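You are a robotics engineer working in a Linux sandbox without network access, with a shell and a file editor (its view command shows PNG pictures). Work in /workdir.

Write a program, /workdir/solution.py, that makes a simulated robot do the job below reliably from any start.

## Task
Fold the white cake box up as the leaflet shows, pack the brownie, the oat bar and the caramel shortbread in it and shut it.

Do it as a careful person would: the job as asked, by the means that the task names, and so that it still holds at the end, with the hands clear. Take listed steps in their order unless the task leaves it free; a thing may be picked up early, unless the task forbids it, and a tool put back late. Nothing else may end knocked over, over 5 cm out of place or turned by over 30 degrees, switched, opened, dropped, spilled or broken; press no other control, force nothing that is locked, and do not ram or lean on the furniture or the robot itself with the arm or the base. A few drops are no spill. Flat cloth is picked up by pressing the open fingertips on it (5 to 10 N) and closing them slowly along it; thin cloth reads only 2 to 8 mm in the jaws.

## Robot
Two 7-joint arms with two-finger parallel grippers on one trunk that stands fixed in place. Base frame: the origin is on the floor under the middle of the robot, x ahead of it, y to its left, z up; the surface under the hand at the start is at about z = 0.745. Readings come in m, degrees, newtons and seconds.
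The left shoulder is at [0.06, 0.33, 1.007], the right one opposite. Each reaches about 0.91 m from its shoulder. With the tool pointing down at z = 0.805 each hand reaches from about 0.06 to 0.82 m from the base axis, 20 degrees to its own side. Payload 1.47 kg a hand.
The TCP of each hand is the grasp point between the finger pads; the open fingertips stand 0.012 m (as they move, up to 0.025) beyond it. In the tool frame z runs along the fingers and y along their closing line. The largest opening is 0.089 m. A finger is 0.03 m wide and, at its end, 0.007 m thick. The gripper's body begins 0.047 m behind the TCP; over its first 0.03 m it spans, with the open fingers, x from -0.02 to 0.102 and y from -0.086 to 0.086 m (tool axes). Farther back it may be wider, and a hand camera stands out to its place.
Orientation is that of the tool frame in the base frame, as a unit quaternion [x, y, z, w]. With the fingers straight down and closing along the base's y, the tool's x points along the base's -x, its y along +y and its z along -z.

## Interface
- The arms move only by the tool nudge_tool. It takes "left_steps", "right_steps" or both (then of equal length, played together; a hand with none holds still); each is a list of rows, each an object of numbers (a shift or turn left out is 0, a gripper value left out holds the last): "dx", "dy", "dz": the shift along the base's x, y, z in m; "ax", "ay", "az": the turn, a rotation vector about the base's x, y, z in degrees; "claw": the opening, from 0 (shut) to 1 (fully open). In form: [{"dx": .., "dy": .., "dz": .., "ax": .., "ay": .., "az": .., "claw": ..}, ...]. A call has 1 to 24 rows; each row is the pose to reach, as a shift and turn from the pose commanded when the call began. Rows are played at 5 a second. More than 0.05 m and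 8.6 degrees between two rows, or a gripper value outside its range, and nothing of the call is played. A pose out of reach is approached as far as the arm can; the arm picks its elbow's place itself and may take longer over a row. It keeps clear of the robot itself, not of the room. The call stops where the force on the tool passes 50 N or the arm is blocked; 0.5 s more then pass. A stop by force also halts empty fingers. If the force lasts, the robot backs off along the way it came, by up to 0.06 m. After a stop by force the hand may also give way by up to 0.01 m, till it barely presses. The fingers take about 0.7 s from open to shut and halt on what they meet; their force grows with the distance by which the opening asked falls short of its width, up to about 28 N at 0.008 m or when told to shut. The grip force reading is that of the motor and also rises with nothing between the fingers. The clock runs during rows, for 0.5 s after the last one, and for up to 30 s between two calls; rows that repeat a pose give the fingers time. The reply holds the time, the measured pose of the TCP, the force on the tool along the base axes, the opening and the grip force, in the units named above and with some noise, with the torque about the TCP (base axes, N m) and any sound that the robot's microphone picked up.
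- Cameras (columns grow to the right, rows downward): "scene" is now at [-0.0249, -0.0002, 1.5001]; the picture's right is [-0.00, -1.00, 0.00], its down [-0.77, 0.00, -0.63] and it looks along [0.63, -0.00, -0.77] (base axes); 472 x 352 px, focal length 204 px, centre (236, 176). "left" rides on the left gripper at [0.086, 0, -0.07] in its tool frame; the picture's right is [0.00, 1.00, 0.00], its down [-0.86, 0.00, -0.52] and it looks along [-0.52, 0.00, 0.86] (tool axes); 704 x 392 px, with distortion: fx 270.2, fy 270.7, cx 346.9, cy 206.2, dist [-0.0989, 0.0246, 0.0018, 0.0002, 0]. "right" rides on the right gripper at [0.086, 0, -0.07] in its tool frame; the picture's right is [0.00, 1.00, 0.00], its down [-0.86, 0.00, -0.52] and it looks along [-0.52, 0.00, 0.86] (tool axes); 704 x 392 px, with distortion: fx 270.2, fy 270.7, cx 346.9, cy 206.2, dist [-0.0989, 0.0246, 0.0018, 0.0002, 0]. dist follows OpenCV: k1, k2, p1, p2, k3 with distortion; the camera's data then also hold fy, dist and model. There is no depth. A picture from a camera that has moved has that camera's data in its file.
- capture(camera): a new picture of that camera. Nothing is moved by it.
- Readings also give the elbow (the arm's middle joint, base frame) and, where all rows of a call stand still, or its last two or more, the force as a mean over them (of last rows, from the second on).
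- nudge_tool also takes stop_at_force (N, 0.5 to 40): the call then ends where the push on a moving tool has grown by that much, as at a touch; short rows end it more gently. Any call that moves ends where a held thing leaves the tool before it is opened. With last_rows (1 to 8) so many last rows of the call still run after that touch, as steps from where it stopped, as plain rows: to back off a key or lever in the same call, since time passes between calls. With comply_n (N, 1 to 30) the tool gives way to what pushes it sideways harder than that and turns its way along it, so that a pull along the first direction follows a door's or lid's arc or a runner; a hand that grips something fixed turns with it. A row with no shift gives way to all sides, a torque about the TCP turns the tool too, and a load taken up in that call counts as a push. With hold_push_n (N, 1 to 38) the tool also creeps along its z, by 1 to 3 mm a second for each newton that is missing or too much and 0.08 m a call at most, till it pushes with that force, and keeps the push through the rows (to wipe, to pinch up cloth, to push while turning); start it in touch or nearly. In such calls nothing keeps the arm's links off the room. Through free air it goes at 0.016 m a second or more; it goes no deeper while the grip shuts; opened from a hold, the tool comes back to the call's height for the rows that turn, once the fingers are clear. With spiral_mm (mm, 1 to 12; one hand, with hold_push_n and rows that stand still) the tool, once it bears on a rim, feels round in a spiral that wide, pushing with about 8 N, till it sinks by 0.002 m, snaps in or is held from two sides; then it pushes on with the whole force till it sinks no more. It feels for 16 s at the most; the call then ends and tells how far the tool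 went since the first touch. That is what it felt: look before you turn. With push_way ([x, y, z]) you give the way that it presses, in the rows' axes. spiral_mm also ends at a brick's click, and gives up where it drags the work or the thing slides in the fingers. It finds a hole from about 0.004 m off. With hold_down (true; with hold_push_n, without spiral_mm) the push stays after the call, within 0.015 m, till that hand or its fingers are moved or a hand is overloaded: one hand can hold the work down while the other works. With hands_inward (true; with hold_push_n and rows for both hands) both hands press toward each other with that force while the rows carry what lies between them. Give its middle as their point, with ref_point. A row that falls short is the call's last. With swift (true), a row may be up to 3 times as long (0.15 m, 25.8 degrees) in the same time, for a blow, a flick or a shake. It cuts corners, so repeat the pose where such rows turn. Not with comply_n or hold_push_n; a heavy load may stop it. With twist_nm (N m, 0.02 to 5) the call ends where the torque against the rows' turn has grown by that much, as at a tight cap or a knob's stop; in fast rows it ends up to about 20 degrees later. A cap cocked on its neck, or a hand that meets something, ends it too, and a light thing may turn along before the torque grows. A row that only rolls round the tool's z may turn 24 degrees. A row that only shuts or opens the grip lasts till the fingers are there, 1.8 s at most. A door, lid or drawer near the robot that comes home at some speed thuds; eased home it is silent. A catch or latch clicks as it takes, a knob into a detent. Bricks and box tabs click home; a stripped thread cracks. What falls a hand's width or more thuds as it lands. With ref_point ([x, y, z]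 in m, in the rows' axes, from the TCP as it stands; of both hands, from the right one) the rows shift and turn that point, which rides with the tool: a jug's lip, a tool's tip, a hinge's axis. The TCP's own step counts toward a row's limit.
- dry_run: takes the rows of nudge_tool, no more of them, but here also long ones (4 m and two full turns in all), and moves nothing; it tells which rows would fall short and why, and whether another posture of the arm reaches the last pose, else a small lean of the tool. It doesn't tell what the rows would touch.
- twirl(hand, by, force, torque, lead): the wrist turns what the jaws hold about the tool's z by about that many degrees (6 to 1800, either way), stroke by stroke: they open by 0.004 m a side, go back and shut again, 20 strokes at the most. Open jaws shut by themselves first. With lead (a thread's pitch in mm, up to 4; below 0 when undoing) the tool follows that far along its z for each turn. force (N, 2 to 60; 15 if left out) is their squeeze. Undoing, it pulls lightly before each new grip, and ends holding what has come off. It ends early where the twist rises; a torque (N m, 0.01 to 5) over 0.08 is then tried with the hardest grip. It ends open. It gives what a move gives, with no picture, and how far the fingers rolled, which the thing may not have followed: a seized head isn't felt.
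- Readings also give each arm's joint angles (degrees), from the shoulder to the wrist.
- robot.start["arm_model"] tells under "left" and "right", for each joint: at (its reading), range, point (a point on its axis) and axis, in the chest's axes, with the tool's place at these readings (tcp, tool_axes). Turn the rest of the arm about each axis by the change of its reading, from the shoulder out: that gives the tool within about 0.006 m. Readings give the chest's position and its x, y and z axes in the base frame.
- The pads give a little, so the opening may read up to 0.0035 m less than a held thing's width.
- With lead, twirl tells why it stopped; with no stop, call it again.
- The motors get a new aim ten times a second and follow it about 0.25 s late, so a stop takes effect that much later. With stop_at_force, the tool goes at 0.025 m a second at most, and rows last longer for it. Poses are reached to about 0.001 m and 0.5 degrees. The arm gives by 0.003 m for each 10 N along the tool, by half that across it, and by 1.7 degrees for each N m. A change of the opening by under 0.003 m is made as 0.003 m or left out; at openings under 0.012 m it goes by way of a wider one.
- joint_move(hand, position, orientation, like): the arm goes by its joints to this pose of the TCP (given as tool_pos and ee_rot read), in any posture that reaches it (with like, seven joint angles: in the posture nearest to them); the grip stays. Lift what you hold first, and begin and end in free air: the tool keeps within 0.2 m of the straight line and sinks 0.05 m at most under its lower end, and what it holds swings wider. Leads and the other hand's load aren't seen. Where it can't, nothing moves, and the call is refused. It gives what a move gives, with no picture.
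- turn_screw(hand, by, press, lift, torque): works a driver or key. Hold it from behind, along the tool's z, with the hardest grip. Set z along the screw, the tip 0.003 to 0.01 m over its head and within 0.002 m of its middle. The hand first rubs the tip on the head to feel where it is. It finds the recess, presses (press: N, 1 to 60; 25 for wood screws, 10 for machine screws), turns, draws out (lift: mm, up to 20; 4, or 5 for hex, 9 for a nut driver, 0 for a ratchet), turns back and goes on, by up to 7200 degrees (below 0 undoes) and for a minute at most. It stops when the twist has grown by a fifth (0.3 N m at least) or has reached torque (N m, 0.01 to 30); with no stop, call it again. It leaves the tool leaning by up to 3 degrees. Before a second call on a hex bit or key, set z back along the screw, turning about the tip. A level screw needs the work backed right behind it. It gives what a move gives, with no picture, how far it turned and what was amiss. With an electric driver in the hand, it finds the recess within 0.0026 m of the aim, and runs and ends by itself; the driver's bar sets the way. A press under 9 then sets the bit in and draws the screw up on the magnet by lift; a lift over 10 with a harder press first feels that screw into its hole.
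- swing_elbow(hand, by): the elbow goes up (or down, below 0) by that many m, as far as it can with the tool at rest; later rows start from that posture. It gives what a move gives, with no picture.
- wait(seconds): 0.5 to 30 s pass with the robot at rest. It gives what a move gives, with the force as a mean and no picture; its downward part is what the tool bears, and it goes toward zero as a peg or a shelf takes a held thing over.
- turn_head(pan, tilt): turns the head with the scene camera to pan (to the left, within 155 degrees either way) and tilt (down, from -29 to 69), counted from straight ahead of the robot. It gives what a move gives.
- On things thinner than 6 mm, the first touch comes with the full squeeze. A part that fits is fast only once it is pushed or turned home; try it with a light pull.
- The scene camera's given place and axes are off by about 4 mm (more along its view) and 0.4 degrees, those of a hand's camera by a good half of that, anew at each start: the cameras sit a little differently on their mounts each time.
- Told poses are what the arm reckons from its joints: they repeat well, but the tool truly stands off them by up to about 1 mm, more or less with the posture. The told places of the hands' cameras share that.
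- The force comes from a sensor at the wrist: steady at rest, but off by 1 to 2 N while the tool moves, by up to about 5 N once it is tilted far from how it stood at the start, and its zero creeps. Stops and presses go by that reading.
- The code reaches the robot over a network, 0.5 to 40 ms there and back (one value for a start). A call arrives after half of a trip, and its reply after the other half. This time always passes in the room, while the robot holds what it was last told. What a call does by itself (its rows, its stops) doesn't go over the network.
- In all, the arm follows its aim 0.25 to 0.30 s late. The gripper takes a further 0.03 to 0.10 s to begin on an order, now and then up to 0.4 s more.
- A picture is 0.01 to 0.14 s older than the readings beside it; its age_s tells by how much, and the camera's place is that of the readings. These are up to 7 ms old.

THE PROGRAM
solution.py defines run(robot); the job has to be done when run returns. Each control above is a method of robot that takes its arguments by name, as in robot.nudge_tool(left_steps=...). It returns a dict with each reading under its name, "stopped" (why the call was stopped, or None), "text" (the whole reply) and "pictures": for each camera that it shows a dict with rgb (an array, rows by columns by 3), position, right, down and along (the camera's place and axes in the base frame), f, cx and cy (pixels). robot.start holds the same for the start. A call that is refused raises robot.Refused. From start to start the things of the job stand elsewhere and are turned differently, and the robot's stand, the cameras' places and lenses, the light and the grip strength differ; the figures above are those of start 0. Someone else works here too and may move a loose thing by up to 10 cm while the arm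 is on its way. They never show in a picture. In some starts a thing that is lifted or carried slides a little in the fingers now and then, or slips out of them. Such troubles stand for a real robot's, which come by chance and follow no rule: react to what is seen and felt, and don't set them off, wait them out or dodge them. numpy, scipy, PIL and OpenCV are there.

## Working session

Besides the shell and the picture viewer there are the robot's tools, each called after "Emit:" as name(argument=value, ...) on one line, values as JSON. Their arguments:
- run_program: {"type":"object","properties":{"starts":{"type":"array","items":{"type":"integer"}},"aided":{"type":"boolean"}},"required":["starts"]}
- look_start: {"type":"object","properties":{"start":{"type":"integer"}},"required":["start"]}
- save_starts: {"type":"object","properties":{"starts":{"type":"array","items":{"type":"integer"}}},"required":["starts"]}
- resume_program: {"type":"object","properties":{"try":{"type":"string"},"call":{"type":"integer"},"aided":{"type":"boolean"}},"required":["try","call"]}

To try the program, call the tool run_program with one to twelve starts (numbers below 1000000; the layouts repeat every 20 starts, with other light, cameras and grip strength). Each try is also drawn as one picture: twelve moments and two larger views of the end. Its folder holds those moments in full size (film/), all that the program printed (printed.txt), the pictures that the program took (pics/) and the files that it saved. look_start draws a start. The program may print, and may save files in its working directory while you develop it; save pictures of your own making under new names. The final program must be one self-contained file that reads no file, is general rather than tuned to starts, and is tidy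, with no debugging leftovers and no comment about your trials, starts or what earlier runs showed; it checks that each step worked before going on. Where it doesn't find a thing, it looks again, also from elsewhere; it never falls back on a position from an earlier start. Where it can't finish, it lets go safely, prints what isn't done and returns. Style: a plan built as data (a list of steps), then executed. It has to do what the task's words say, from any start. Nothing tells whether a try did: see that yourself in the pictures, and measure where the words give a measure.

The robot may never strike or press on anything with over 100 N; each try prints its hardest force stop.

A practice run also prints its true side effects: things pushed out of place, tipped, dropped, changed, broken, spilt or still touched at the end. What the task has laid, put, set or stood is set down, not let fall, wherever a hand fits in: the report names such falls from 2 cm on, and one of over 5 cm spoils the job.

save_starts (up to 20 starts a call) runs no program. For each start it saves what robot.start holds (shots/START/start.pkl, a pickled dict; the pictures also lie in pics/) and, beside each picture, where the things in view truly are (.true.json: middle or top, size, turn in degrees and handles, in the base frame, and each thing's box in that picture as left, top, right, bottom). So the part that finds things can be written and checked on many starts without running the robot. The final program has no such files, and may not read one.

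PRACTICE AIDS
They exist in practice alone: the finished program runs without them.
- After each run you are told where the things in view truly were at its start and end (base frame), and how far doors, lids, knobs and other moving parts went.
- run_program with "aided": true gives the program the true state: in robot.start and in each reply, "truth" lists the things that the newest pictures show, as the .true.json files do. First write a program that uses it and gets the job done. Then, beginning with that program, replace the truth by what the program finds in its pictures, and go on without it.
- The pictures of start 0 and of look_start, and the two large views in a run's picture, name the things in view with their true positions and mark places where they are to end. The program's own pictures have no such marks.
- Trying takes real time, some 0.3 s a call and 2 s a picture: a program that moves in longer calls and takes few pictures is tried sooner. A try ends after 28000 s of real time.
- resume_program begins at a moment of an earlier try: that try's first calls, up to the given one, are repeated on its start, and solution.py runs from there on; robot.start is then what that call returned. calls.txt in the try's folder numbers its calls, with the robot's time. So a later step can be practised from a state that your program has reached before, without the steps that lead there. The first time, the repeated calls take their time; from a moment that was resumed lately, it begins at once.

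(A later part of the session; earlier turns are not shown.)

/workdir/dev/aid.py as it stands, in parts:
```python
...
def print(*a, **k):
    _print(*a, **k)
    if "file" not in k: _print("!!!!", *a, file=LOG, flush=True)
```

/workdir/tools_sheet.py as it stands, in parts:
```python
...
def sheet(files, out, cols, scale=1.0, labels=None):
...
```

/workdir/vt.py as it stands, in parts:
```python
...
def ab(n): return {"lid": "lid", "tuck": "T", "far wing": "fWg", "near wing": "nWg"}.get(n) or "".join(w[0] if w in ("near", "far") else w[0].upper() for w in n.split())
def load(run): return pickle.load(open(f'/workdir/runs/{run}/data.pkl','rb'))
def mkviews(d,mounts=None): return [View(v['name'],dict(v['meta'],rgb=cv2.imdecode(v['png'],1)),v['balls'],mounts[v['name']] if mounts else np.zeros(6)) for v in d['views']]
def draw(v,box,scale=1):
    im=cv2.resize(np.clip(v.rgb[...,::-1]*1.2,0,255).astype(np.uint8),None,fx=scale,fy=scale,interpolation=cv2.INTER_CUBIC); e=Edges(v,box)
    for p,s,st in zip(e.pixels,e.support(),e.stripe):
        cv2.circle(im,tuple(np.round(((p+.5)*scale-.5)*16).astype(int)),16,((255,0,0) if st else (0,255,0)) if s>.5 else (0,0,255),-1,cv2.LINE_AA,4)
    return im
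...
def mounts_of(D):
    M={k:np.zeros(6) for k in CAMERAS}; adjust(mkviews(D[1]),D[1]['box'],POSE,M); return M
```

```bash
cd /workdir && cat src/h_fold.py
```

```text
# ---------------------------------------------------------------- bringing the box to the work place

SIDE = {-1: "near", 1: "far"}
WIDE_LOOK = {"left": (Aim(np.array([470.0, 400.0, 1020.0]), down(90), 0.0), [-10, 0, 0, 110, 0, 70, 80]),
             "right": (Aim(np.array([470.0, -300.0, 1020.0]), down(-90), 0.0), [10, 0, 0, 110, 0, 70, 100])}
SLIDE_LEAN = {"left": turn("x", -10) * down(0), "right": turn("x", 10) * down(0)}


def over_blank(job, z, pose=None):
    return {hand: job.at(point + UP * z, SLIDE_LEAN[hand], pose=pose) for hand, point in zip(HANDS, SLIDE_POINTS)}


def together(stages):
    return {hand: [stage[hand] for stage in stages] for hand in HANDS}


def survey(job):
    """Find the blank from afar and from above, and map the table round it."""
    job.move({hand: [job.aims[hand]._replace(width=0.0)] for hand in HANDS})
    views = job.views("left", "right")
    for hand in HANDS:
        job.jump(hand, *WIDE_LOOK[hand])
    views += job.views(*CAMERAS)
    job.find_blank(views)
    job.move(together([over_blank(job, 170)]))
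    views += job.views("left", "right")
    job.find_blank(views)
    job.table = Table(views, job.box)


def slide_blank(job):
    """Slide the flat blank under both hands' fingertips to where both arms reach all round it."""
    goal = job.table.best_place(FOLDING_PRINT)
    for _ in range(6):
        job.move(together([over_blank(job, 70)]))
        job.look()
        if (np.abs(job.pose - goal) < (7, 10, 3)).all():
            return
        way = job.table.way(job.pose, goal + np.clip(0.6 * (goal - job.pose), (-14, -20, -7), (14, 20, 7)))
        job.move(together([over_blank(job, 70), over_blank(job, 12)]))
        job.move(together([over_blank(job, -2)]), 3)
        job.move(together([over_blank(job, -2, pose) for pose in [job.pose] * 3 + list(way)]), 10, hold_push_n=11, push_way=[0, 0, -1])
        job.move(together([over_blank(job, z, way[-1]) for z in (1, 4, 8, 70)]))
        for hand in HANDS:
            job.settle(hand)
        job.box.update(zip(POSE, job.pose + 0.75 * (way[-1] - job.pose)))
    raise Trouble("the blank does not slide to the work place")


def slide_tray(job):
    """Drag the half-made box by its floor to where its lid can be worked."""
    goal = job.table.best_place(CLOSING_PRINT)
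    if np.linalg.norm((job.pose - goal)[:2]) > 15:
        job.pin(DRAG_PIN)
        shift = np.r_[(goal - job.pose)[:2], 0]
        job.go("right", [shifted(job.aims["right"], shift)], 8)
        job.box.update(x=goal[0], y=goal[1])
        job.unpin()


# ---------------------------------------------------------------- folding

SIDE_PINS = {1: Pin("right", (0, -15), turn("x", 20) * down(-90), 26), -1: Pin("left", (0, 15), turn("x", -28) * down(90), 26)}
FRONT_PIN = Pin("left", (0, 60), turn("x", -20) * down(90), 24)
DRAG_PIN = Pin("right", (0, 0), turn("x", 10) * down(-90), 8)
BACK_PIN = Pin("right", (38, -52), turn("y", 6) * turn("x", 11) * down(-90), 15)
LID_PIN = Pin("right", (0, 25), turn("x", 28) * down(0), 29)


def polar(angle, along, across=0.0):
    return along * cs(angle) + across * cs(angle - 90)


class Stroke:
    """Moves of a shut hand's narrow face in the upright plane across a crease: outward from it, and up."""

    FACE = (-15, 0, 0)

    def __init__(self, job, hand, crease, way):
        self.job, self.hand, self.crease = job, hand, np.r_[crease, 0]
        self.axes = np.array([np.r_[cs(way), 0], UP])
        self.rotation = turn("z", way) * turn("y", 1.5) * down(0)

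    def at(self, point):
        return self.job.at(self.crease + point @ self.axes, self.rotation, 0, self.FACE)

    def go(self, points, step=35.0, **options):
        self.job.go(self.hand, [self.at(point) for point in points], step, **options)

    def where(self):
        return self.axes @ (self.job.tip(self.hand, self.FACE) - self.crease)

    def felt(self):
        return self.axes @ self.job.force(self.hand)

    def braced(self, points, force, step):
        """Go through points while the hand that holds down leans outward by this much more."""
        job, holder = self.job, self.job.pinned.hand
        lean = give(holder, job.aims[holder], turn("z", job.box["yaw"]).apply(self.axes[0] * force))
        job.move({self.hand: [self.at(point) for point in points], holder: [shifted(job.aims[holder], lean)] * len(points)}, step)

    def lift(self, length, force, angle):
        """Press on the edge of a flap that lies flat and take it up by friction. Gives the edge's distance."""
        for _ in range(3):
            self.go([(length + 6, 70), (length + 6, 20)])
            if self.job.go(self.hand, [self.at((length + 6, 5))], 5, stop_at_force=8):
                raise Trouble("something lies beside the flap")
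            self.go([(length + 6, -2.5), (length - 2, -3)], 2)
            floor, loaded = self.where()[1], np.array([length - 2 - force / 3, -4])
            self.braced([loaded], force / 2, 1.5)
            for _ in range(4):
                push, bearing = self.felt()
                if abs(force - push) < force / 12 and 1 < bearing < 5:
                    break
                loaded += np.clip((push - force) / 1.6, -5, 5), np.clip((bearing - 3) / 2.5, -2, 2)
                self.go([loaded], 1)
            reach = self.where()[0]
            slack = loaded - (reach, floor - 1.5)
            self.go([polar(a, reach) + (0, floor) + slack * (1 + min(a, 20) / 150, 1) for a in np.linspace(0, angle, 13)], 20)
            if np.linalg.norm(self.felt()) > 3:
                return reach
            self.drop(length, force)
            self.go([(length + 6, 70)])
            self.job.look()
        raise Trouble("the flap slips off the fingers")

    def drop(self, length, force):
        self.braced([(length + 5, self.where()[1] - 6)], -force / 2, 5)


def fold_side(job, side):
    """Lift a side, push it upright and work its crease until it stays there."""
    pin = SIDE_PINS[side]
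    hand = "left" if side > 0 else "right"
    stroke = Stroke(job, hand, (side * 86.5, pin.point[1]), 90 - side * 90)
    job.unpin()
    job.travel(hand, job.at((side * 60, side * 170, 120), stroke.rotation), stroke.at((57, 100)))
    job.pin(pin, (side * 3, 0))
    rise = [(polar(a, 51.5, 1.5)[0] - 4, min(39.5, 51.5 * cs(a)[1] - 3.4)) for a in range(14, 91, 10)]
    if job.box[SIDE[side] + " side"] < 8:
        stroke.lift(51.5, 14.5, 34)
        stroke.drop(51.5, 14.5)
    stroke.crease[1] = side * 20
    stroke.go([(57.5, 20), (57.5, 2)], 10)
    stroke.go([(47.2, 2)] + rise[:3], 4)
    stroke.rotation = turn("x", -side * 10) * stroke.rotation
    stroke.go(rise[3:], 6.5)

    def on(angle):
        return polar(angle, 40, 1.5) + (0, 1.5)

    deepest = on(159) - (0, 5)
    for _ in range(3):
        stroke.go([on(a) for a in range(80, 141, 12)] + [(on(140) + deepest) / 2, deepest], 10)
        for _ in range(3):
            missing = on(159) - stroke.where()
            if missing[1] > -1:
                break
            deepest = deepest + missing * (1, 1.1)
            stroke.go([deepest], 2)
        stroke.go([on(a) for a in range(140, 60, -12)], 15)
    stroke.go([(20, 100)])


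def span(start, end, step=8):
    return np.linspace(start, end, int(abs(end - start) / step) + 2)[1:]


def fold_ear(job, side, end):
    """Grip an ear from above and turn it far in, a few times, so that it stays square."""
    hand, pin, cycles = ("left", BACK_PIN, 4) if end > 0 else ("right", FRONT_PIN, 3)
    upright, flap = np.array([side * 0.035, 0, 1]), np.array([0.0, end, 0.0])
    rest = job.box[SIDE[side] + (" back ear" if end > 0 else " front ear")]
    first, wide = (rest, 40) if rest > 30 else (max(rest, -25), 80)

    def at(angle, width=0.0, above=0.0):
        twist = turn(unit(upright) * side * end, angle)
        point = np.array([side * 86.5, end * 88.2, 1.5]) + upright * (33 + above) + twist.apply(flap * 46)
        return job.at(point, twist * aim(-upright, -side * flap), width)

    if job.pinned is not pin:
        job.unpin()
        job.travel(hand, job.at((-60, end * 170, 120), down(0)))
    job.pin(pin, (0, end * 3))
    job.travel(hand, at(first, wide, 70))
    job.go(hand, [at(first, wide * share) for share in (1, 0.75, 0.5, 0.25, 0.05, 0, 0)], 15)
    for start in [first] + [86] * (cycles - 1):
        job.go(hand, [at(a) for a in (*span(start, 160), *span(160, 86))])
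    job.go(hand, [at(86, 10), at(86, 20), at(86, 24), at(86, 24, 75)])


def raise_front_wall(job):
    """Curl the inner wall up, raise the front wall by it and crease both over the box."""
    stroke = Stroke(job, "right", (0, -91.5), -90)
    job.pin(FRONT_PIN, (0, -3))
    job.travel("right", stroke.at((114, 110)))
    job.look()
    if job.box["front wall"] < 15:
        curl = Stroke(job, "right", (0, -146), -90)
        curl.lift(54, 13, 60)
        curl.drop(54, 13)
    stroke.go([(114, 2), (104, 2)], 4)
    stroke.go([polar(a, np.interp(a, (5, 25), (105, 101))) - (0, 10) for a in range(15, 100, 10)], 10)
    over = [polar(a, 42, 1.5) + (-3.3, 52.7) for a in range(110, 171, 10)]
    stroke.go(over, 8)
    stroke.go(over[::-1] + [(10, 92), (55, 85), (55, 130)], 20)


def roll_front_wall(job):
    """Roll the inner wall over the ears between the open jaws, pinch it to the wall and press its tabs home."""
    def jaws(inner, outer, z):
        return job.at((35, -91.5 - (inner + outer) / 2, z), down(0), outer - inner)

    def on_inner_wall(wall, bend):
        reach, z = polar(wall, 51.2) + polar(wall + 10, 6.6) + polar(wall + bend, 35, 1.5) + (0, 1.5)
        return jaws(reach + 7, reach + 67, z)

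    def tucking(angle):
        return jaws(-2 - angle / 15 - 36 * cs(angle)[0], np.interp(angle, (10, 30), (12, 1.5)), 60 - angle / 15 - 36 * cs(angle)[1])

    if job.box["front wall"] < 25:
        raise_front_wall(job)
    job.pin(FRONT_PIN, (0, -2))
    job.travel("right", jaws(72, 132, 125))
    job.go("right", [jaws(72, 132, 76)], 15)
    job.go("right", [on_inner_wall(wall, 50) for wall in range(50, 91, 10)]
           + [on_inner_wall(90, 65), on_inner_wall(90, 75), jaws(-36, 16, 61)], 6)
    for angles in (range(10, 51, 10), range(60, 91, 10)):
        job.go("right", [tucking(a) for a in angles], 2)
        if np.linalg.norm(job.force("right")) > 22:
            raise Trouble("the inner wall jams")
    job.go("right", [jaws(-8.1, 1.5, 18)._replace(width=0)] * 3)
    if not 5.5 < job.measured("right").width < 16:
        raise Trouble("the jaws do not hold the rolled wall")
    job.go("right", [job.at((35, -88.5, 19), down(0), 16), job.at((38, -88.5, 13), turn("y", 12) * down(0), 16)], 2)
    job.grip("right", 0, 0, 0)
    job.unpin()
    presser = turn("y", -15) * turn("x", -20) * down(90)
    job.go("left", [job.at((-55, 0, 90), presser), job.at((-55, -82, 80), presser)], 20)
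    job.go("left", [job.at((-55, -82, 60), presser)], 3)
    job.clicks = 0
    for force in (15, 25, 35):
        job.press("left", -UP * force)
    for width in (3, 6, 8, 0, 3, 6, 8, 10):
        if job.clicks < 2:
            job.grip("right", width, width, width)
    job.ease_off("left", 40)
    job.go("left", [job.at((-50, 90, 110), presser)])
    job.grip("right", 12, 16, 20, 30, 40)
    job.go("right", [shifted(job.aims["right"], UP * 100)], 20)
    if job.clicks < 2:
        raise Trouble("the tabs have not clicked home")


def lid_frame(wall, lid):
    """For these angles of back wall and lid: the lid's crease, the way along the lid, and its inner normal."""
    return np.r_[0, polar(wall, 51) + (91.6, 1.5)], np.r_[0, cs(wall + lid)], np.r_[0, cs(wall + lid + 90)]


def on_tuck(job, wall, lid, tuck, width=0.0, out=22.0, pull=0.0):
    crease, along, normal = lid_frame(wall, lid)
    flap = cs(tuck) @ np.array([along, normal])
    return job.at(crease + along * (174 + pull) + flap * out, aim(-flap, np.array([1, 0, 0])), width)


def lift_lid(job):
    """Lift the lid by its end until it stays high enough to be gripped."""
    stroke = Stroke(job, "left", (0, 142.6), 90)
    job.travel("left", stroke.at((223.5, 120)))
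    job.pin(LID_PIN, (0, 1))
    reach = stroke.lift(218.5, 9, 22)
    stroke.go([polar(a, reach - depth) for a, depth in ((26, 5), (30, 4), (34, 3), (38, 2), (42, 1))], 10)
    stroke.go([polar(a, reach + 3) - (0, 6) for a in (36, 28, 20)] + [(reach + 15, 60), (reach + 15, 130)], 25)


def raise_back_wall(job):
    """Take the lid by its tuck and swing the back wall upright with it, twice."""
    job.pin(LID_PIN, (0, -2))
    wall, lid = job.box["back wall"], job.box["lid"]
    tuck = max(0, 30 - wall - lid)
    job.travel("left", on_tuck(job, wall, lid, tuck, 60, 80))
    job.go("left", [on_tuck(job, wall, lid, tuck, width) for width in (60, 45, 30, 15, 3, 0, 0)], 20)
    for angles in ((*span(wall, 20, 5), *span(20, 99, 10), *span(99, 32, 10)), (*span(32, 99, 10), *span(99, 32, 10))):
        job.go("left", [on_tuck(job, a, 12, max(0, tuck - a), pull=3) for a in angles])
    job.go("left", [on_tuck(job, 32, 12, 0, width) for width in (10, 20, 40, 60)] + [on_tuck(job, 32, 12, 0, 60, 80)])


def fold_wing(job, side):
    """Twist a wing over, then pinch it flat on the lid so that it stays square."""
    job.pin(LID_PIN, (side * 3.5, 0))
    crease, along, normal = lid_frame(job.box["back wall"], job.box["lid"])
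    flap, rest = np.array([side, 0.0, 0.0]), job.box[SIDE[side] + " wing"]

    def tool(tilt):
        return aim(-cs(tilt) @ np.array([along, flap]), flap)

    def gripping(angle, width=0.0, tilt=14, out=36, up=134):
        twist = turn(np.cross(flap, normal), angle)
        return job.at(crease + along * up + flap * 81.7 + twist.apply(flap * out), twist * tool(tilt), width)

    def jaws(out, front, back):
        point = crease + along * 141 + flap * out + normal * (front + back) / 2
        return job.at(point, tool(np.interp(out, (65, 112), (22, 8))), front - back, Stroke.FACE)

    def pressing(angle):
        out, front = polar(angle, 36, 1.5)
        return jaws(81.7 + out, front - np.interp(angle, (90, 170), (2, 0)), -1.5 - np.interp(angle, (105, 128), (12, 0)))

    rolls = [turn(along, angle) * aim(-along, np.array([1.0, 0, 0])) for angle in range(0, -91 + side * 90, -60)]
    job.travel("left", job.at(crease + along * 255 + (60, 0, 0), rolls[0], 60))
    job.go("left", [job.at(crease + along * 255 + roll.apply([120, 0, 0]) * (1, 0, 0), roll, 60) for roll in rolls])
    if rest < 40:
        job.go("left", [gripping(rest, 60, 0, 40, 200)] + [gripping(rest, width) for width in (60, 45, 30, 15, 3, 0, 0)], 20)
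        job.go("left", [gripping(a) for a in (*span(rest, 126), *span(126, 63))] + [gripping(63, w) for w in (10, 20, 30)]
               + [gripping(63, 30, 10, 45, 180), gripping(0, 44, 5, 50, 180)])
    job.go("left", [jaws(112, 29, -14)], 20)
    job.go("left", [pressing(a) for a in range(70, 131, 10)], 6)
    job.go("left", [pressing(a) for a in range(140, 171, 10)] + [jaws(46, 1.5, 1.5)] * 3, 3)
    job.go("left", [pressing(a) for a in range(160, 69, -10)], 8)
    job.go("left", [jaws(112, 29, -14), job.at(crease + along * 190 + flap * 120, tool(0), 43),
                    job.at(crease + along * 255 + flap * 100, tool(0), 43)])


def fold_tuck(job):
    """Twist the tuck over."""
    job.pin(LID_PIN)
    wall, lid, rest = (job.box[name] for name in ("back wall", "lid", "tuck"))
    job.travel("left", on_tuck(job, wall, lid, rest, 60, 96))
    job.go("left", [on_tuck(job, wall, lid, rest, width, 24) for width in (60, 45, 30, 15, 3, 0, 0)], 20)
    job.go("left", [on_tuck(job, wall, lid, a, 0, 24, 1) for a in (*span(rest, 106, 6), *span(106, 50, 6))])
    job.go("left", [on_tuck(job, wall, lid, 50, width, 24) for width in (10, 20, 40)] + [on_tuck(job, wall, lid, 50, 40, 90)])
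    job.travel("left", job.at((0, 330, 250), turn("x", -30) * down(0)))
    job.unpin()
```

```bash
cd /workdir && cat src/i_pack.py src/j_shut.py src/k_plan.py dev/aid.py mk.py vt.py t1.py lg.sh
```

```text
# ---------------------------------------------------------------- packing

def over_cake(cake, camera, lean, width, height=0.0):
    """The aim that grips a cake standing at cake (x, y, bottom) with the fingertips 7 mm above its bottom."""
    rotation = turn("z", camera) * turn("y", -lean) * down(0)
    pad = np.array(cake[:3]) + UP * (7 + 15 * cs(lean)[1] + height)
    return Aim(pad - rotation.apply(UP * tip_reach(width)), rotation, width)


def choose_grip(job, name, turns):
    """Of the camera's ways at these turns from the cake's length, the reachable one that needs least lean."""
    cake = job.cakes[name]
    away = azimuth(cake[:2] - SHOULDER["right"][:2])
    for lean in (0, 8, 16, 22, 28):
        for camera in sorted(cake[3] + np.array(turns), key=lambda camera: -cs(camera - away)[0]):
            if all(stretch("right", over_cake(cake, camera, lean, 50, height)) < 632 for height in (0, 70)):
                return camera, lean
    return None


def pick(job, name, turns, size):
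    """Grip a cake lightly across this size and lift it a little. Gives the hand's lean."""
    for _ in range(4):
        camera, lean = choose_grip(job, name, turns)
        aimed = job.cakes[name]
        job.travel("right", over_cake(aimed, camera, lean, min(size + 18, OPEN), 70))
        job.look_at_cakes(name)
        if np.linalg.norm((job.cakes[name] - aimed)[:2]) < 15:
            break
    camera, lean = choose_grip(job, name, turns)
    closed = over_cake(job.cakes[name], camera, lean, size)
    opened = closed._replace(width=min(size + 18, OPEN))
    job.go("right", [shifted(opened, UP * 35)])
    if job.go("right", [opened], 5, stop_at_force=4):
        raise Trouble(f"the fingers meet something beside the {name}")
    job.grip("right", size + 8, size + 3)
    width = size - 1.5
    for _ in range(3):
        job.grip("right", *[width] * 4)
        squeeze = job.reply["right_grasp_force"]
        if 2.5 < squeeze < 5:
            break
        job.grip("right", size + 5, size + 5)
        width += np.clip((squeeze - 3.6) / 2, -1.2, 1.2)
    job.go("right", [shifted(job.aims["right"], UP * 12)], 4, carrying=True)
    return camera, lean


def pack(job, name):
    """Take a cake from the slate and set it down in its place in the box."""
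    kind = CAKES[name]
    job.travel("right", job.at((0, -150, 130), down(0)), OVER_SLATE)
    job.look_at_cakes(name)
    turns = (0, 90, 180, 270) if kind.length == kind.width else (0, 180)
    if not choose_grip(job, name, turns):
        raise Trouble(f"the {name} is out of reach")
    _, lean = pick(job, name, turns, kind.contact)
    width = job.aims["right"].width

    def in_box(x, y, bottom):
        return over_cake(place((x, y, bottom), *job.pose), job.box["yaw"] + kind.camera, lean, kind.contact)._replace(width=width)

    x, y = kind.slot
    lifted = shifted(job.aims["right"], UP * 20)
    job.travel("right", lifted, in_box(x, -160, 40), in_box(x, -155, 68), step=20, carrying=True)
    job.look()
    job.go("right", [in_box(x, y, 68), in_box(x, y, 35)], 15, carrying=True)
    job.go("right", [in_box(x, y, 2.5)], 4, carrying=True)
    job.grip("right", kind.contact + 4, kind.contact + 8, kind.contact + 8)
    job.go("right", [shifted(job.aims["right"], UP * 30)], 8)
    job.go("right", [shifted(job.aims["right"], UP * 70)])
    job.look_at_cakes(name)


OVER_SLATE = Aim(np.array([600.0, -210.0, 960.0]), down(0), 0.0)


# ---------------------------------------------------------------- shutting

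LID_PUSH = ((20, 14, 155, 14), (32, 18, 125, 24), (45, 22, 90, 33), (57, 25, 65, 42), (68, 27, 45, 46), (80, 28, 40, 48),
            (90, 32, 40, 50), (90, 40, 40, 52), (90, 50, 40, 55), (90, 60, 40, 58), (90, 72, 40, 62))


def behind_lid(job, wall, lid, up, pitch, gap=0.0):
    crease, along, normal = lid_frame(wall, lid)
    return job.at(crease + along * up - normal * (1.5 + gap), turn("x", pitch - 90) * down(0), 0, (0, 7, 0))


def shut_lid(job):
    """Push the lid over from behind, guide its tuck in behind the front wall and press it down."""
    backstop, pusher, presser = (turn("x", lean) * down(0) for lean in (55, 62, 25))

    def on_tuck_face(angle):
        crease = polar(161, 174) + (91.6, 52.5)
        return job.at((0, *crease - polar(angle - 19, 34, 1.5)), pusher)

    job.travel("left", job.at((0, 350, 230), turn("x", -50) * down(0)))
    job.travel("right", job.at((0, -130, 100), backstop))
    job.look()
    job.go("right", [job.at((0, -115, 32), backstop), job.at((0, -98, 32), backstop)], 10)
    job.go("left", [job.at((0, 370, 150), turn("x", -70) * down(0)), behind_lid(job, 18, 12, 160, 14, 10)], 20)
    if job.go("left", [behind_lid(job, *stage) for stage in LID_PUSH], 8, stop_at_force=12):
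        raise Trouble("the lid's wings jam")
    job.go("right", [job.at((0, -125, 40), pusher), job.at((0, -135, 110), pusher)])
    job.box.update({"back wall": 90, "lid": 71})
    job.look("lid", "tuck")
    for _ in range(3):
        job.go("right", [on_tuck_face(a) for a in (40, 50, 60, 70, 80, 90, 100, 108)], 6)
        job.go("left", [behind_lid(job, 90, 76, 40, 64)], 3)
        job.move({"left": [behind_lid(job, 90, 82, 40, 67)], "right": [job.at((0, -76.5, 60), pusher)]}, 1.5)
        job.go("right", [job.at((0, -90, 68), pusher), job.at((0, -135, 110), pusher)], 6)
        job.box.update({"lid": 83, "tuck": 95})
        job.look("lid", "tuck")
        if job.box["tuck"] > 80:
            break
        job.go("left", [behind_lid(job, *LID_PUSH[-1])], 3)
    else:
        raise Trouble("the tuck does not go in")
    job.go("right", [job.at((0, -100, 115), presser), job.at((0, -68, 100), presser)])
    if job.go("right", [job.at((0, -68, 55), presser)], 3, stop_at_force=10):
        raise Trouble("the lid does not go down")
    job.go("left", [shifted(job.aims["left"], (0, 30, 80))], 15)
    job.go("right", [job.at((0, -68, 62), presser)], 2)
    job.move({"left": [job.at((0, 140, 200), turn("x", -15) * down(0))], "right": [job.at((0, -140, 200), turn("x", 15) * down(0))]})


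# ---------------------------------------------------------------- the plan

Step = namedtuple("Step", "name action arguments result")
ANY = (-90, 130)
PLAN = [
    Step("find the blank", survey, (), {}),
    Step("slide the blank to the work place", slide_blank, (), {}),
    Step("fold the far side up", fold_side, (1,), {"far side": (86, 96), "far front ear": ANY, "far back ear": ANY}),
    Step("fold the near side up", fold_side, (-1,), {"near side": (86, 96), "near front ear": ANY, "near back ear": ANY}),
    Step("fold the near front ear in", fold_ear, (-1, -1), {"near front ear": (82, 100)}),
    Step("fold the far front ear in", fold_ear, (1, -1), {"far front ear": (82, 100)}),
    Step("raise the front wall", raise_front_wall, (), {"front wall": (20, 60), "wall top": ANY, "inner wall": ANY}),
    Step("roll the front wall over the ears", roll_front_wall, (), {"front wall": (86, 96), "wall top": ANY, "inner wall": ANY}),
    Step("slide the box to the packing place", slide_tray, (), {}),
    Step("fold the near back ear in", fold_ear, (-1, 1), {"near back ear": (85, 100)}),
    Step("fold the far back ear in", fold_ear, (1, 1), {"far back ear": (85, 100)}),
    Step("lift the lid", lift_lid, (), {"lid": (8, 30), "tuck": ANY}),
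    Step("raise the back wall", raise_back_wall, (), {"back wall": (18, 50), "lid": (0, 30), "tuck": ANY}),
    Step("fold the far wing", fold_wing, (1,), {"far wing": (85, 100)}),
    Step("fold the near wing", fold_wing, (-1,), {"near wing": (85, 100)}),
    Step("fold the tuck", fold_tuck, (), {"tuck": (38, 70)}),
    Step("pack the brownie", pack, ("brownie",), {}),
    Step("pack the oat bar", pack, ("oat bar",), {}),
    Step("pack the caramel shortbread", pack, ("caramel shortbread",), {}),
    Step("shut the lid", shut_lid, (), {"back wall": (86, 96), "lid": (86, 96)}),
]


def carry_out(job, step):
    """Do a step and check its result, up to three times. Tells whether it is done."""
    for _ in range(3):
        try:
            step.action(job, *step.arguments)
            if step.result:
                job.look(*step.result)
            wrong = [f"the {name} stands at {job.box[name]:.0f} degrees" for name, (low, high) in step.result.items()
                     if not low <= job.box[name] <= high]
            if not wrong:
                return True
            print(f"{step.name}: {', '.join(wrong)}")
        except Trouble as trouble:
            print(f"{step.name}: {trouble}")
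            job.let_go()
            job.look(*step.result)
    return False


def run(robot):
    job = Job(robot)
    for number, step in enumerate(PLAN):
        if not carry_out(job, step):
            job.let_go()
            print("Not done:", "; ".join(step.name for step in PLAN[number:]))
            return
    print("The cakes are packed and the box is shut.")


# ======== development aids (never part of the final program)
import pickle, time, base64, traceback
np.set_printoptions(precision=1, suppress=True, linewidth=200)
LOG = open("log.txt", "w"); DATA = []; STATES = {}
def log(*a): print(*a, file=LOG, flush=True)
TRUE = {"left side": "near side", "right side": "far side", "lid flap": "tuck", "left lid wing": "near wing", "right lid wing": "far wing",
        "left front ear": "near front ear", "right front ear": "far front ear", "left back ear": "near back ear", "right back ear": "far back ear"}
def ab(n): return {"lid": "lid", "tuck": "T", "far wing": "fWg", "near wing": "nWg"}.get(n) or "".join(w[0] if w in ("near", "far") else w[0].upper() for w in n.split())
class Truth:
    T = {}; A = {}; pose = None; cakes = {}; calls = 0; step = ""; shown = {}; fresh = {}
    @classmethod
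    def see(c, r):
        T = {t["name"].replace("white cake box ", ""): t for t in r.get("truth", [])}
        c.fresh = T; c.T = {**c.T, **T}
        c.A.update({TRUE.get(n, n): t["now"] for n, t in T.items() if "now" in t})
        for n in CAKES:
            if n in T: c.cakes[n] = np.r_[np.array(T[n]["centre"][:2]) * 1000, T[n]["foot_top_z"][0] * 1000, T[n]["yaw"], T[n]["tilt"]]
    @classmethod
    def frame(c, T):
        P = {"left side": (-86.5, 0), "right side": (86.5, 0), "front wall": (0, -91.6), "back wall": (0, 91.6)}
        A, B = [], []
        if "white cake box" in T: A.append((0, 0)); B.append(T["white cake box"]["centre"][:2])
        for n, p in P.items():
            if n in T: A.append(p); B.append(T[n]["pivot"][:2])
        w, l = c.A.get("back wall", 0), c.A.get("lid", 0); y = 91.6 + 51 * cs(w)[0]
        if "lid" in T: A.append((0, y)); B.append(T["lid"]["pivot"][:2])
        if "lid flap" in T: A.append((0, y + 173.2 * cs(w + l)[0])); B.append(T["lid flap"]["pivot"][:2])
        if len(A) < 2: return None
        A = np.array(A, float); B = np.array(B) * 1000; a = A - A.mean(0); b = B - B.mean(0)
        yaw = np.degrees(np.arctan2((a[:, 0] * b[:, 1] - a[:, 1] * b[:, 0]).sum(), (a * b).sum()))
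        return np.r_[B.mean(0) - turn("z", yaw).apply(np.r_[A.mean(0), 0])[:2], yaw]
_call = Arms.call
def call(self, control, **k):
    stopped = _call(self, control, **k); Truth.calls += 1; Truth.see(self.reply)
    if control != "capture":
        hs = [h for h in HANDS if h + "_steps" in k or k.get("hand") == h]
        ch = {n: v for n, v in Truth.A.items() if abs(v - Truth.shown.get(n, 0)) > 0.9}; Truth.shown.update(ch)
        b = Truth.fresh.get("white cake box")
        extra = [l[:75] if 'as much' in l else l[:170] for l in self.reply["text"].split("\n") if not l.startswith(("t:", "left_", "right_", "chest", "head pan", "stops so far")) and "joints allow" not in l]
        log(f"{Truth.calls:4d} {self.reply['t']:.0f}s", *[f"{h[0].upper()} {self.tip(h)} F{self.force(h)} w{self.measured(h).width:.1f}/{self.reply[h+'_grasp_force']:.0f} j7={self.reply[h+'_joint angles'][6]:.0f}" for h in hs],
            " ".join(f"{ab(n)}={v:.0f}" for n, v in ch.items()), f"|{self.local(np.array(b['centre'])*1000).round().astype(int)} t{b['tilt']}" if b else "", *extra)
    return stopped
Arms.call = call
def views(self, *cameras):
    out = []
    for camera in cameras:
        r = self.robot.capture(camera=camera); p = r["pictures"][camera]; Truth.calls += 1; Truth.see(r)
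        v = View(camera, p, self.balls(camera), self.mounts[camera]); out.append(v)
        v.raw = dict(name=camera, call=Truth.calls, meta={k: x for k, x in p.items() if k != "rgb"}, balls=v.balls, png=cv2.imencode(".png", p["rgb"])[1], truth=Truth.fresh)
    Truth.views = out
    return out
Job.views = views
def true_box(job, vs):
    T = {}
    for v in vs[-3:]: T.update(v.raw["truth"])
    pose = Truth.frame(T)
    return {**job.box, **Truth.A, **(dict(zip(POSE, pose)) if pose is not None else {})}
def record(job, kind, args, vs, prior):
    DATA.append(dict(kind=kind, step=Truth.step, args=args, prior=prior, views=[v.raw for v in vs], box=true_box(job, vs), cakes=dict(Truth.cakes), mounts=dict(job.mounts),
                     reply={k: x for k, x in job.reply.items() if k not in ("pictures", "truth")}, aims={h: (a.position, a.rotation.as_quat(), a.width) for h, a in job.aims.items()}))
if MODE == "truth":
    def look(self, *names):
        vs = self.views(*CAMERAS); record(self, "look", names, vs, dict(self.box)); self.box = true_box(self, vs); log("   look", self.pose, *[f"{ab(n)}={self.box[n]:.1f}" for n in names])
    def find_blank(self, vs):
        record(self, "blank", (), vs, dict(self.box)); self.box = true_box(self, vs); log("   blank", self.pose)
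    def look_at_cakes(self, name):
        vs = self.views("right", "scene"); record(self, "cakes", (name,), vs, dict(self.box)); self.cakes = {n: c[:4] for n, c in Truth.cakes.items()}; log("   cakes", Truth.cakes)
    Job.look, Job.find_blank, Job.look_at_cakes = look, find_blank, look_at_cakes
def run(robot):
    job = Job(robot); Truth.see(robot.start); first = 0
    if STATE:
        s = pickle.loads(base64.b64decode(STATE)); first = s["number"]; Truth.calls = s["calls"]; Truth.A = s["A"]; Truth.cakes = s["tc"]
        job.box, job.mounts, job.cakes = s["box"], s["mounts"], s["cakes"]
        job.aims = {h: Aim(p, Rotation.from_quat(q), w) for h, (p, q, w) in s["aims"].items()}
        if s["table"]: job.table = Table.__new__(Table); job.table.__dict__.update(s["table"])
        job.pinned = PINS[s["pin"]] if s["pin"] is not None else None
    try:
        for number, step in list(enumerate(PLAN))[first:STOP]:
            STATES[number] = pickle.dumps(dict(number=number, calls=Truth.calls, A=Truth.A, tc=Truth.cakes, box=job.box, mounts=job.mounts, cakes=job.cakes, table=job.table and job.table.__dict__,
                aims={h: (a.position, a.rotation.as_quat(), a.width) for h, a in job.aims.items()}, pin=[p is job.pinned for p in PINS].index(True) if job.pinned else None))
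            Truth.step = step.name; log(f"== {number} {step.name} (after call {Truth.calls})")
            if not carry_out(job, step):
                job.let_go(); print("FAILED", number, step.name); break
        else: print("END", STOP)
    except Exception as e:
        log(traceback.format_exc()); print("CRASH", repr(e)[:100])
    finally:
        pickle.dump(DATA, open("data.pkl", "wb")); pickle.dump(STATES, open("states.pkl", "wb"))
PINS = [SIDE_PINS[1], SIDE_PINS[-1], FRONT_PIN, DRAG_PIN, BACK_PIN, LID_PIN]
_print = print
def print(*a, **k):
    _print(*a, **k)
    if "file" not in k: _print("!!!!", *a, file=LOG, flush=True)
"""mk.py MODE [stop=N] [from=RUNDIR:STEP] [tries=N]"""
import sys,glob,pickle,base64
mode=sys.argv[1]; o=dict(a.split('=') for a in sys.argv[2:])
src=''.join(open(f).read() for f in sorted(glob.glob('src/*.py')))
if mode!='final':
    state=''
    if 'from' in o:
        d,k=o['from'].split(':'); d=glob.glob('runs/'+d)[0]; s=pickle.load(open(d+'/states.pkl','rb'))[int(k)]; state=base64.b64encode(s).decode()
        print('resume',d,'call',pickle.loads(s)['calls'])
    if 'tries' in o: src=src.replace('for _ in range(3):\n        try:\n            step.action','for _ in range(%s):\n        try:\n            step.action'%o['tries'])
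    src+=f'\nMODE={mode!r}; STOP={o.get("stop")}; STATE={state!r}\n'+open('dev/aid.py').read()
    if 'extra' in o: src+=open(o['extra']).read()
open('solution.py','w').write(src); compile(src,'s','exec'); print(len(src.split('\n')),'lines')
import pickle,glob,time,sys,os
import numpy as np,cv2
np.set_printoptions(precision=1,suppress=True,linewidth=200)
for f in sorted(glob.glob('/workdir/src/*.py')): exec(compile(open(f).read(),f,'exec'))
from tools_sheet import sheet
def ab(n): return {"lid": "lid", "tuck": "T", "far wing": "fWg", "near wing": "nWg"}.get(n) or "".join(w[0] if w in ("near", "far") else w[0].upper() for w in n.split())
def load(run): return pickle.load(open(f'/workdir/runs/{run}/data.pkl','rb'))
def mkviews(d,mounts=None): return [View(v['name'],dict(v['meta'],rgb=cv2.imdecode(v['png'],1)),v['balls'],mounts[v['name']] if mounts else np.zeros(6)) for v in d['views']]
def draw(v,box,scale=1):
    im=cv2.resize(np.clip(v.rgb[...,::-1]*1.2,0,255).astype(np.uint8),None,fx=scale,fy=scale,interpolation=cv2.INTER_CUBIC); e=Edges(v,box)
    for p,s,st in zip(e.pixels,e.support(),e.stripe):
        cv2.circle(im,tuple(np.round(((p+.5)*scale-.5)*16).astype(int)),16,((255,0,0) if st else (0,255,0)) if s>.5 else (0,0,255),-1,cv2.LINE_AA,4)
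    return im
def pose(b): return np.array([b[k] for k in POSE])
def mounts_of(D):
    M={k:np.zeros(6) for k in CAMERAS}; adjust(mkviews(D[1]),D[1]['box'],POSE,M); return M
from vt import *
R=['061_start0','061_start17','061_start8']
for r in R[1:2]:
    D=load(r); M=mounts_of(D); print(r,{k:v.round(2).tolist() for k,v in M.items()})
    for i,d in enumerate(D):
        if d['kind']!='look': continue
        V=mkviews(d,M); t=time.time(); b=adjust(V,d['box'],POSE); 
        print(i,d['step'][:18],pose(b)-pose(d['box']),*['%d/%d'%agreement([v],b) for v in V],*['%s %d/%d'%(ab(n),*agreement(V,b,[n])) for n in d['args']],'%.1fs'%(time.time()-t) if i<4 else '')
#!/bin/bash
# lg.sh RUN_start STEP [head] [cols]
awk -v s="$2" '/^== /{on=($2==s)} on' runs/$1/log.txt | sed 's/stopped in row \([0-9]*\) ([a-z]* hand): the force on the tool changed.*/TOUCH\1/; s/out of reach, approached as far as the arm can/OOR/; s/   */ /g; s/\[ /[/g; s/w0.0\/2[0-9] //g; s/ |\[0 0 [12]\] t0//' | cut -c1-${4:-170} | head -${3:-80}
```

```bash
cd /workdir && cat tools_sheet.py && cat > t2.py <<'E'
from vt import *
D=load('061_start17'); M=mounts_of(D)
for i,d in enumerate(D):
    print(i,d['kind'],d['step'][:22],[ab(a) for a in d['args']],[v['name'][0] for v in d['views']],end=' | ')
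E
python3 t2.py
```

```text
import sys, numpy as np, cv2
def sheet(files, out, cols, scale=1.0, labels=None):
    ims=[cv2.imread(f) if isinstance(f,str) else f for f in files]
    ims=[cv2.resize(i,None,fx=scale,fy=scale,interpolation=cv2.INTER_AREA if scale<1 else cv2.INTER_CUBIC) for i in ims]
    h=max(i.shape[0] for i in ims); w=max(i.shape[1] for i in ims)
    rows=(len(ims)+cols-1)//cols
    S=np.zeros((rows*h,cols*w,3),np.uint8)
    for k,i in enumerate(ims):
        r,c=divmod(k,cols); S[r*h:r*h+i.shape[0],c*w:c*w+i.shape[1]]=i
        cv2.putText(S,str(labels[k] if labels else k),(c*w+4,r*h+16),0,0.5,(0,255,255),1)
    cv2.imwrite(out,S)
0 blank find the blank [] ['l', 'r', 'l', 'r', 's'] | 1 blank find the blank [] ['l', 'r', 'l', 'r', 's', 'l', 'r'] | 2 look slide the blank to the [] ['l', 'r', 's'] | 3 look slide the blank to the [] ['l', 'r', 's'] | 4 look fold the far side up [] ['l', 'r', 's'] | 5 look fold the far side up [] ['l', 'r', 's'] | 6 look fold the far side up ['fS', 'fFE', 'fBE'] ['l', 'r', 's'] | 7 look fold the near side up [] ['l', 'r', 's'] | 8 look fold the near side up [] ['l', 'r', 's'] | 9 look fold the near side up ['nS', 'nFE', 'nBE'] ['l', 'r', 's'] | 10 look fold the near front ea [] ['l', 'r', 's'] | 11 look fold the near front ea [] ['l', 'r', 's'] | 12 look fold the near front ea ['nFE'] ['l', 'r', 's'] | 13 look fold the far front ear [] ['l', 'r', 's'] | 14 look fold the far front ear ['fFE'] ['l', 'r', 's'] | 15 look raise the front wall [] ['l', 'r', 's'] | 16 look raise the front wall [] ['l', 'r', 's'] | 17 look raise the front wall ['FW', 'WT', 'IW'] ['l', 'r', 's'] | 18 look roll the front wall ov [] ['l', 'r', 's'] | 19 look roll the front wall ov ['FW', 'WT', 'IW'] ['l', 'r', 's'] | 20 look slide the box to the p [] ['l',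 'r', 's'] | 21 look slide the box to the p [] ['l', 'r', 's'] | 22 look fold the near back ear [] ['l', 'r', 's'] | 23 look fold the near back ear [] ['l', 'r', 's'] | 24 look fold the near back ear ['nBE'] ['l', 'r', 's'] | 25 look fold the far back ear  [] ['l', 'r', 's'] | 26 look fold the far back ear  ['fBE'] ['l', 'r', 's'] | 27 look lift the lid [] ['l', 'r', 's'] | 28 look lift the lid [] ['l', 'r', 's'] | 29 look lift the lid ['lid', 'T'] ['l', 'r', 's'] | 30 look raise the back wall [] ['l', 'r', 's'] | 31 look raise the back wall ['BW', 'lid', 'T'] ['l', 'r', 's'] | 32 look fold the far wing [] ['l', 'r', 's'] | 33 look fold the far wing ['fWg'] ['l', 'r', 's'] | 34 look fold the near wing [] ['l', 'r', 's'] | 35 look fold the near wing ['nWg'] ['l', 'r', 's'] | 36 look fold the tuck [] ['l', 'r', 's'] | 37 look fold the tuck ['T'] ['l', 'r', 's'] | 38 cakes pack the brownie ['B'] ['r', 's'] | 39 cakes pack the brownie ['B'] ['r', 's'] | 40 look pack the brownie [] ['l', 'r', 's'] | 41 cakes pack the brownie ['B'] ['r', 's'] | 42 cakes pack the oat bar ['OB'] ['r', 's'] | 43 cakes pack the oat bar ['OB'] ['r', 's'] | 44 look pack the oat bar [] ['l', 'r', 's'] | 45 cakes pack the oat bar ['OB'] ['r', 's'] | 46 cakes pack the caramel short ['CS'] ['r', 's'] | 47 cakes pack the caramel short ['CS'] ['r', 's'] | 48 look pack the caramel short [] ['l', 'r', 's'] | 49 cakes pack the caramel short ['CS'] ['r', 's'] | 50 look shut the lid [] ['l', 'r', 's'] | 51 look shut the lid ['lid', 'T'] ['l', 'r', 's'] | 52 look shut the lid ['BW', 'lid'] ['l', 'r', 's'] | 53 look shut the lid [] ['l', 'r', 's'] | 54 look shut the lid ['BW', 'lid'] ['l', 'r', 's'] | 
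```

```bash
cd /workdir && cat > t2.py <<'E'
from vt import *
D=load('061_start17'); M=mounts_of(D)
ims=[]
for i in (12,14,24):
    V=mkviews(D[i],M)
    ims+=[draw(v,D[i]['box']) for v in V[:2]]
sheet(ims,'view/a.png',2)
E
python3 t2.py
```

```text
(no output)
```

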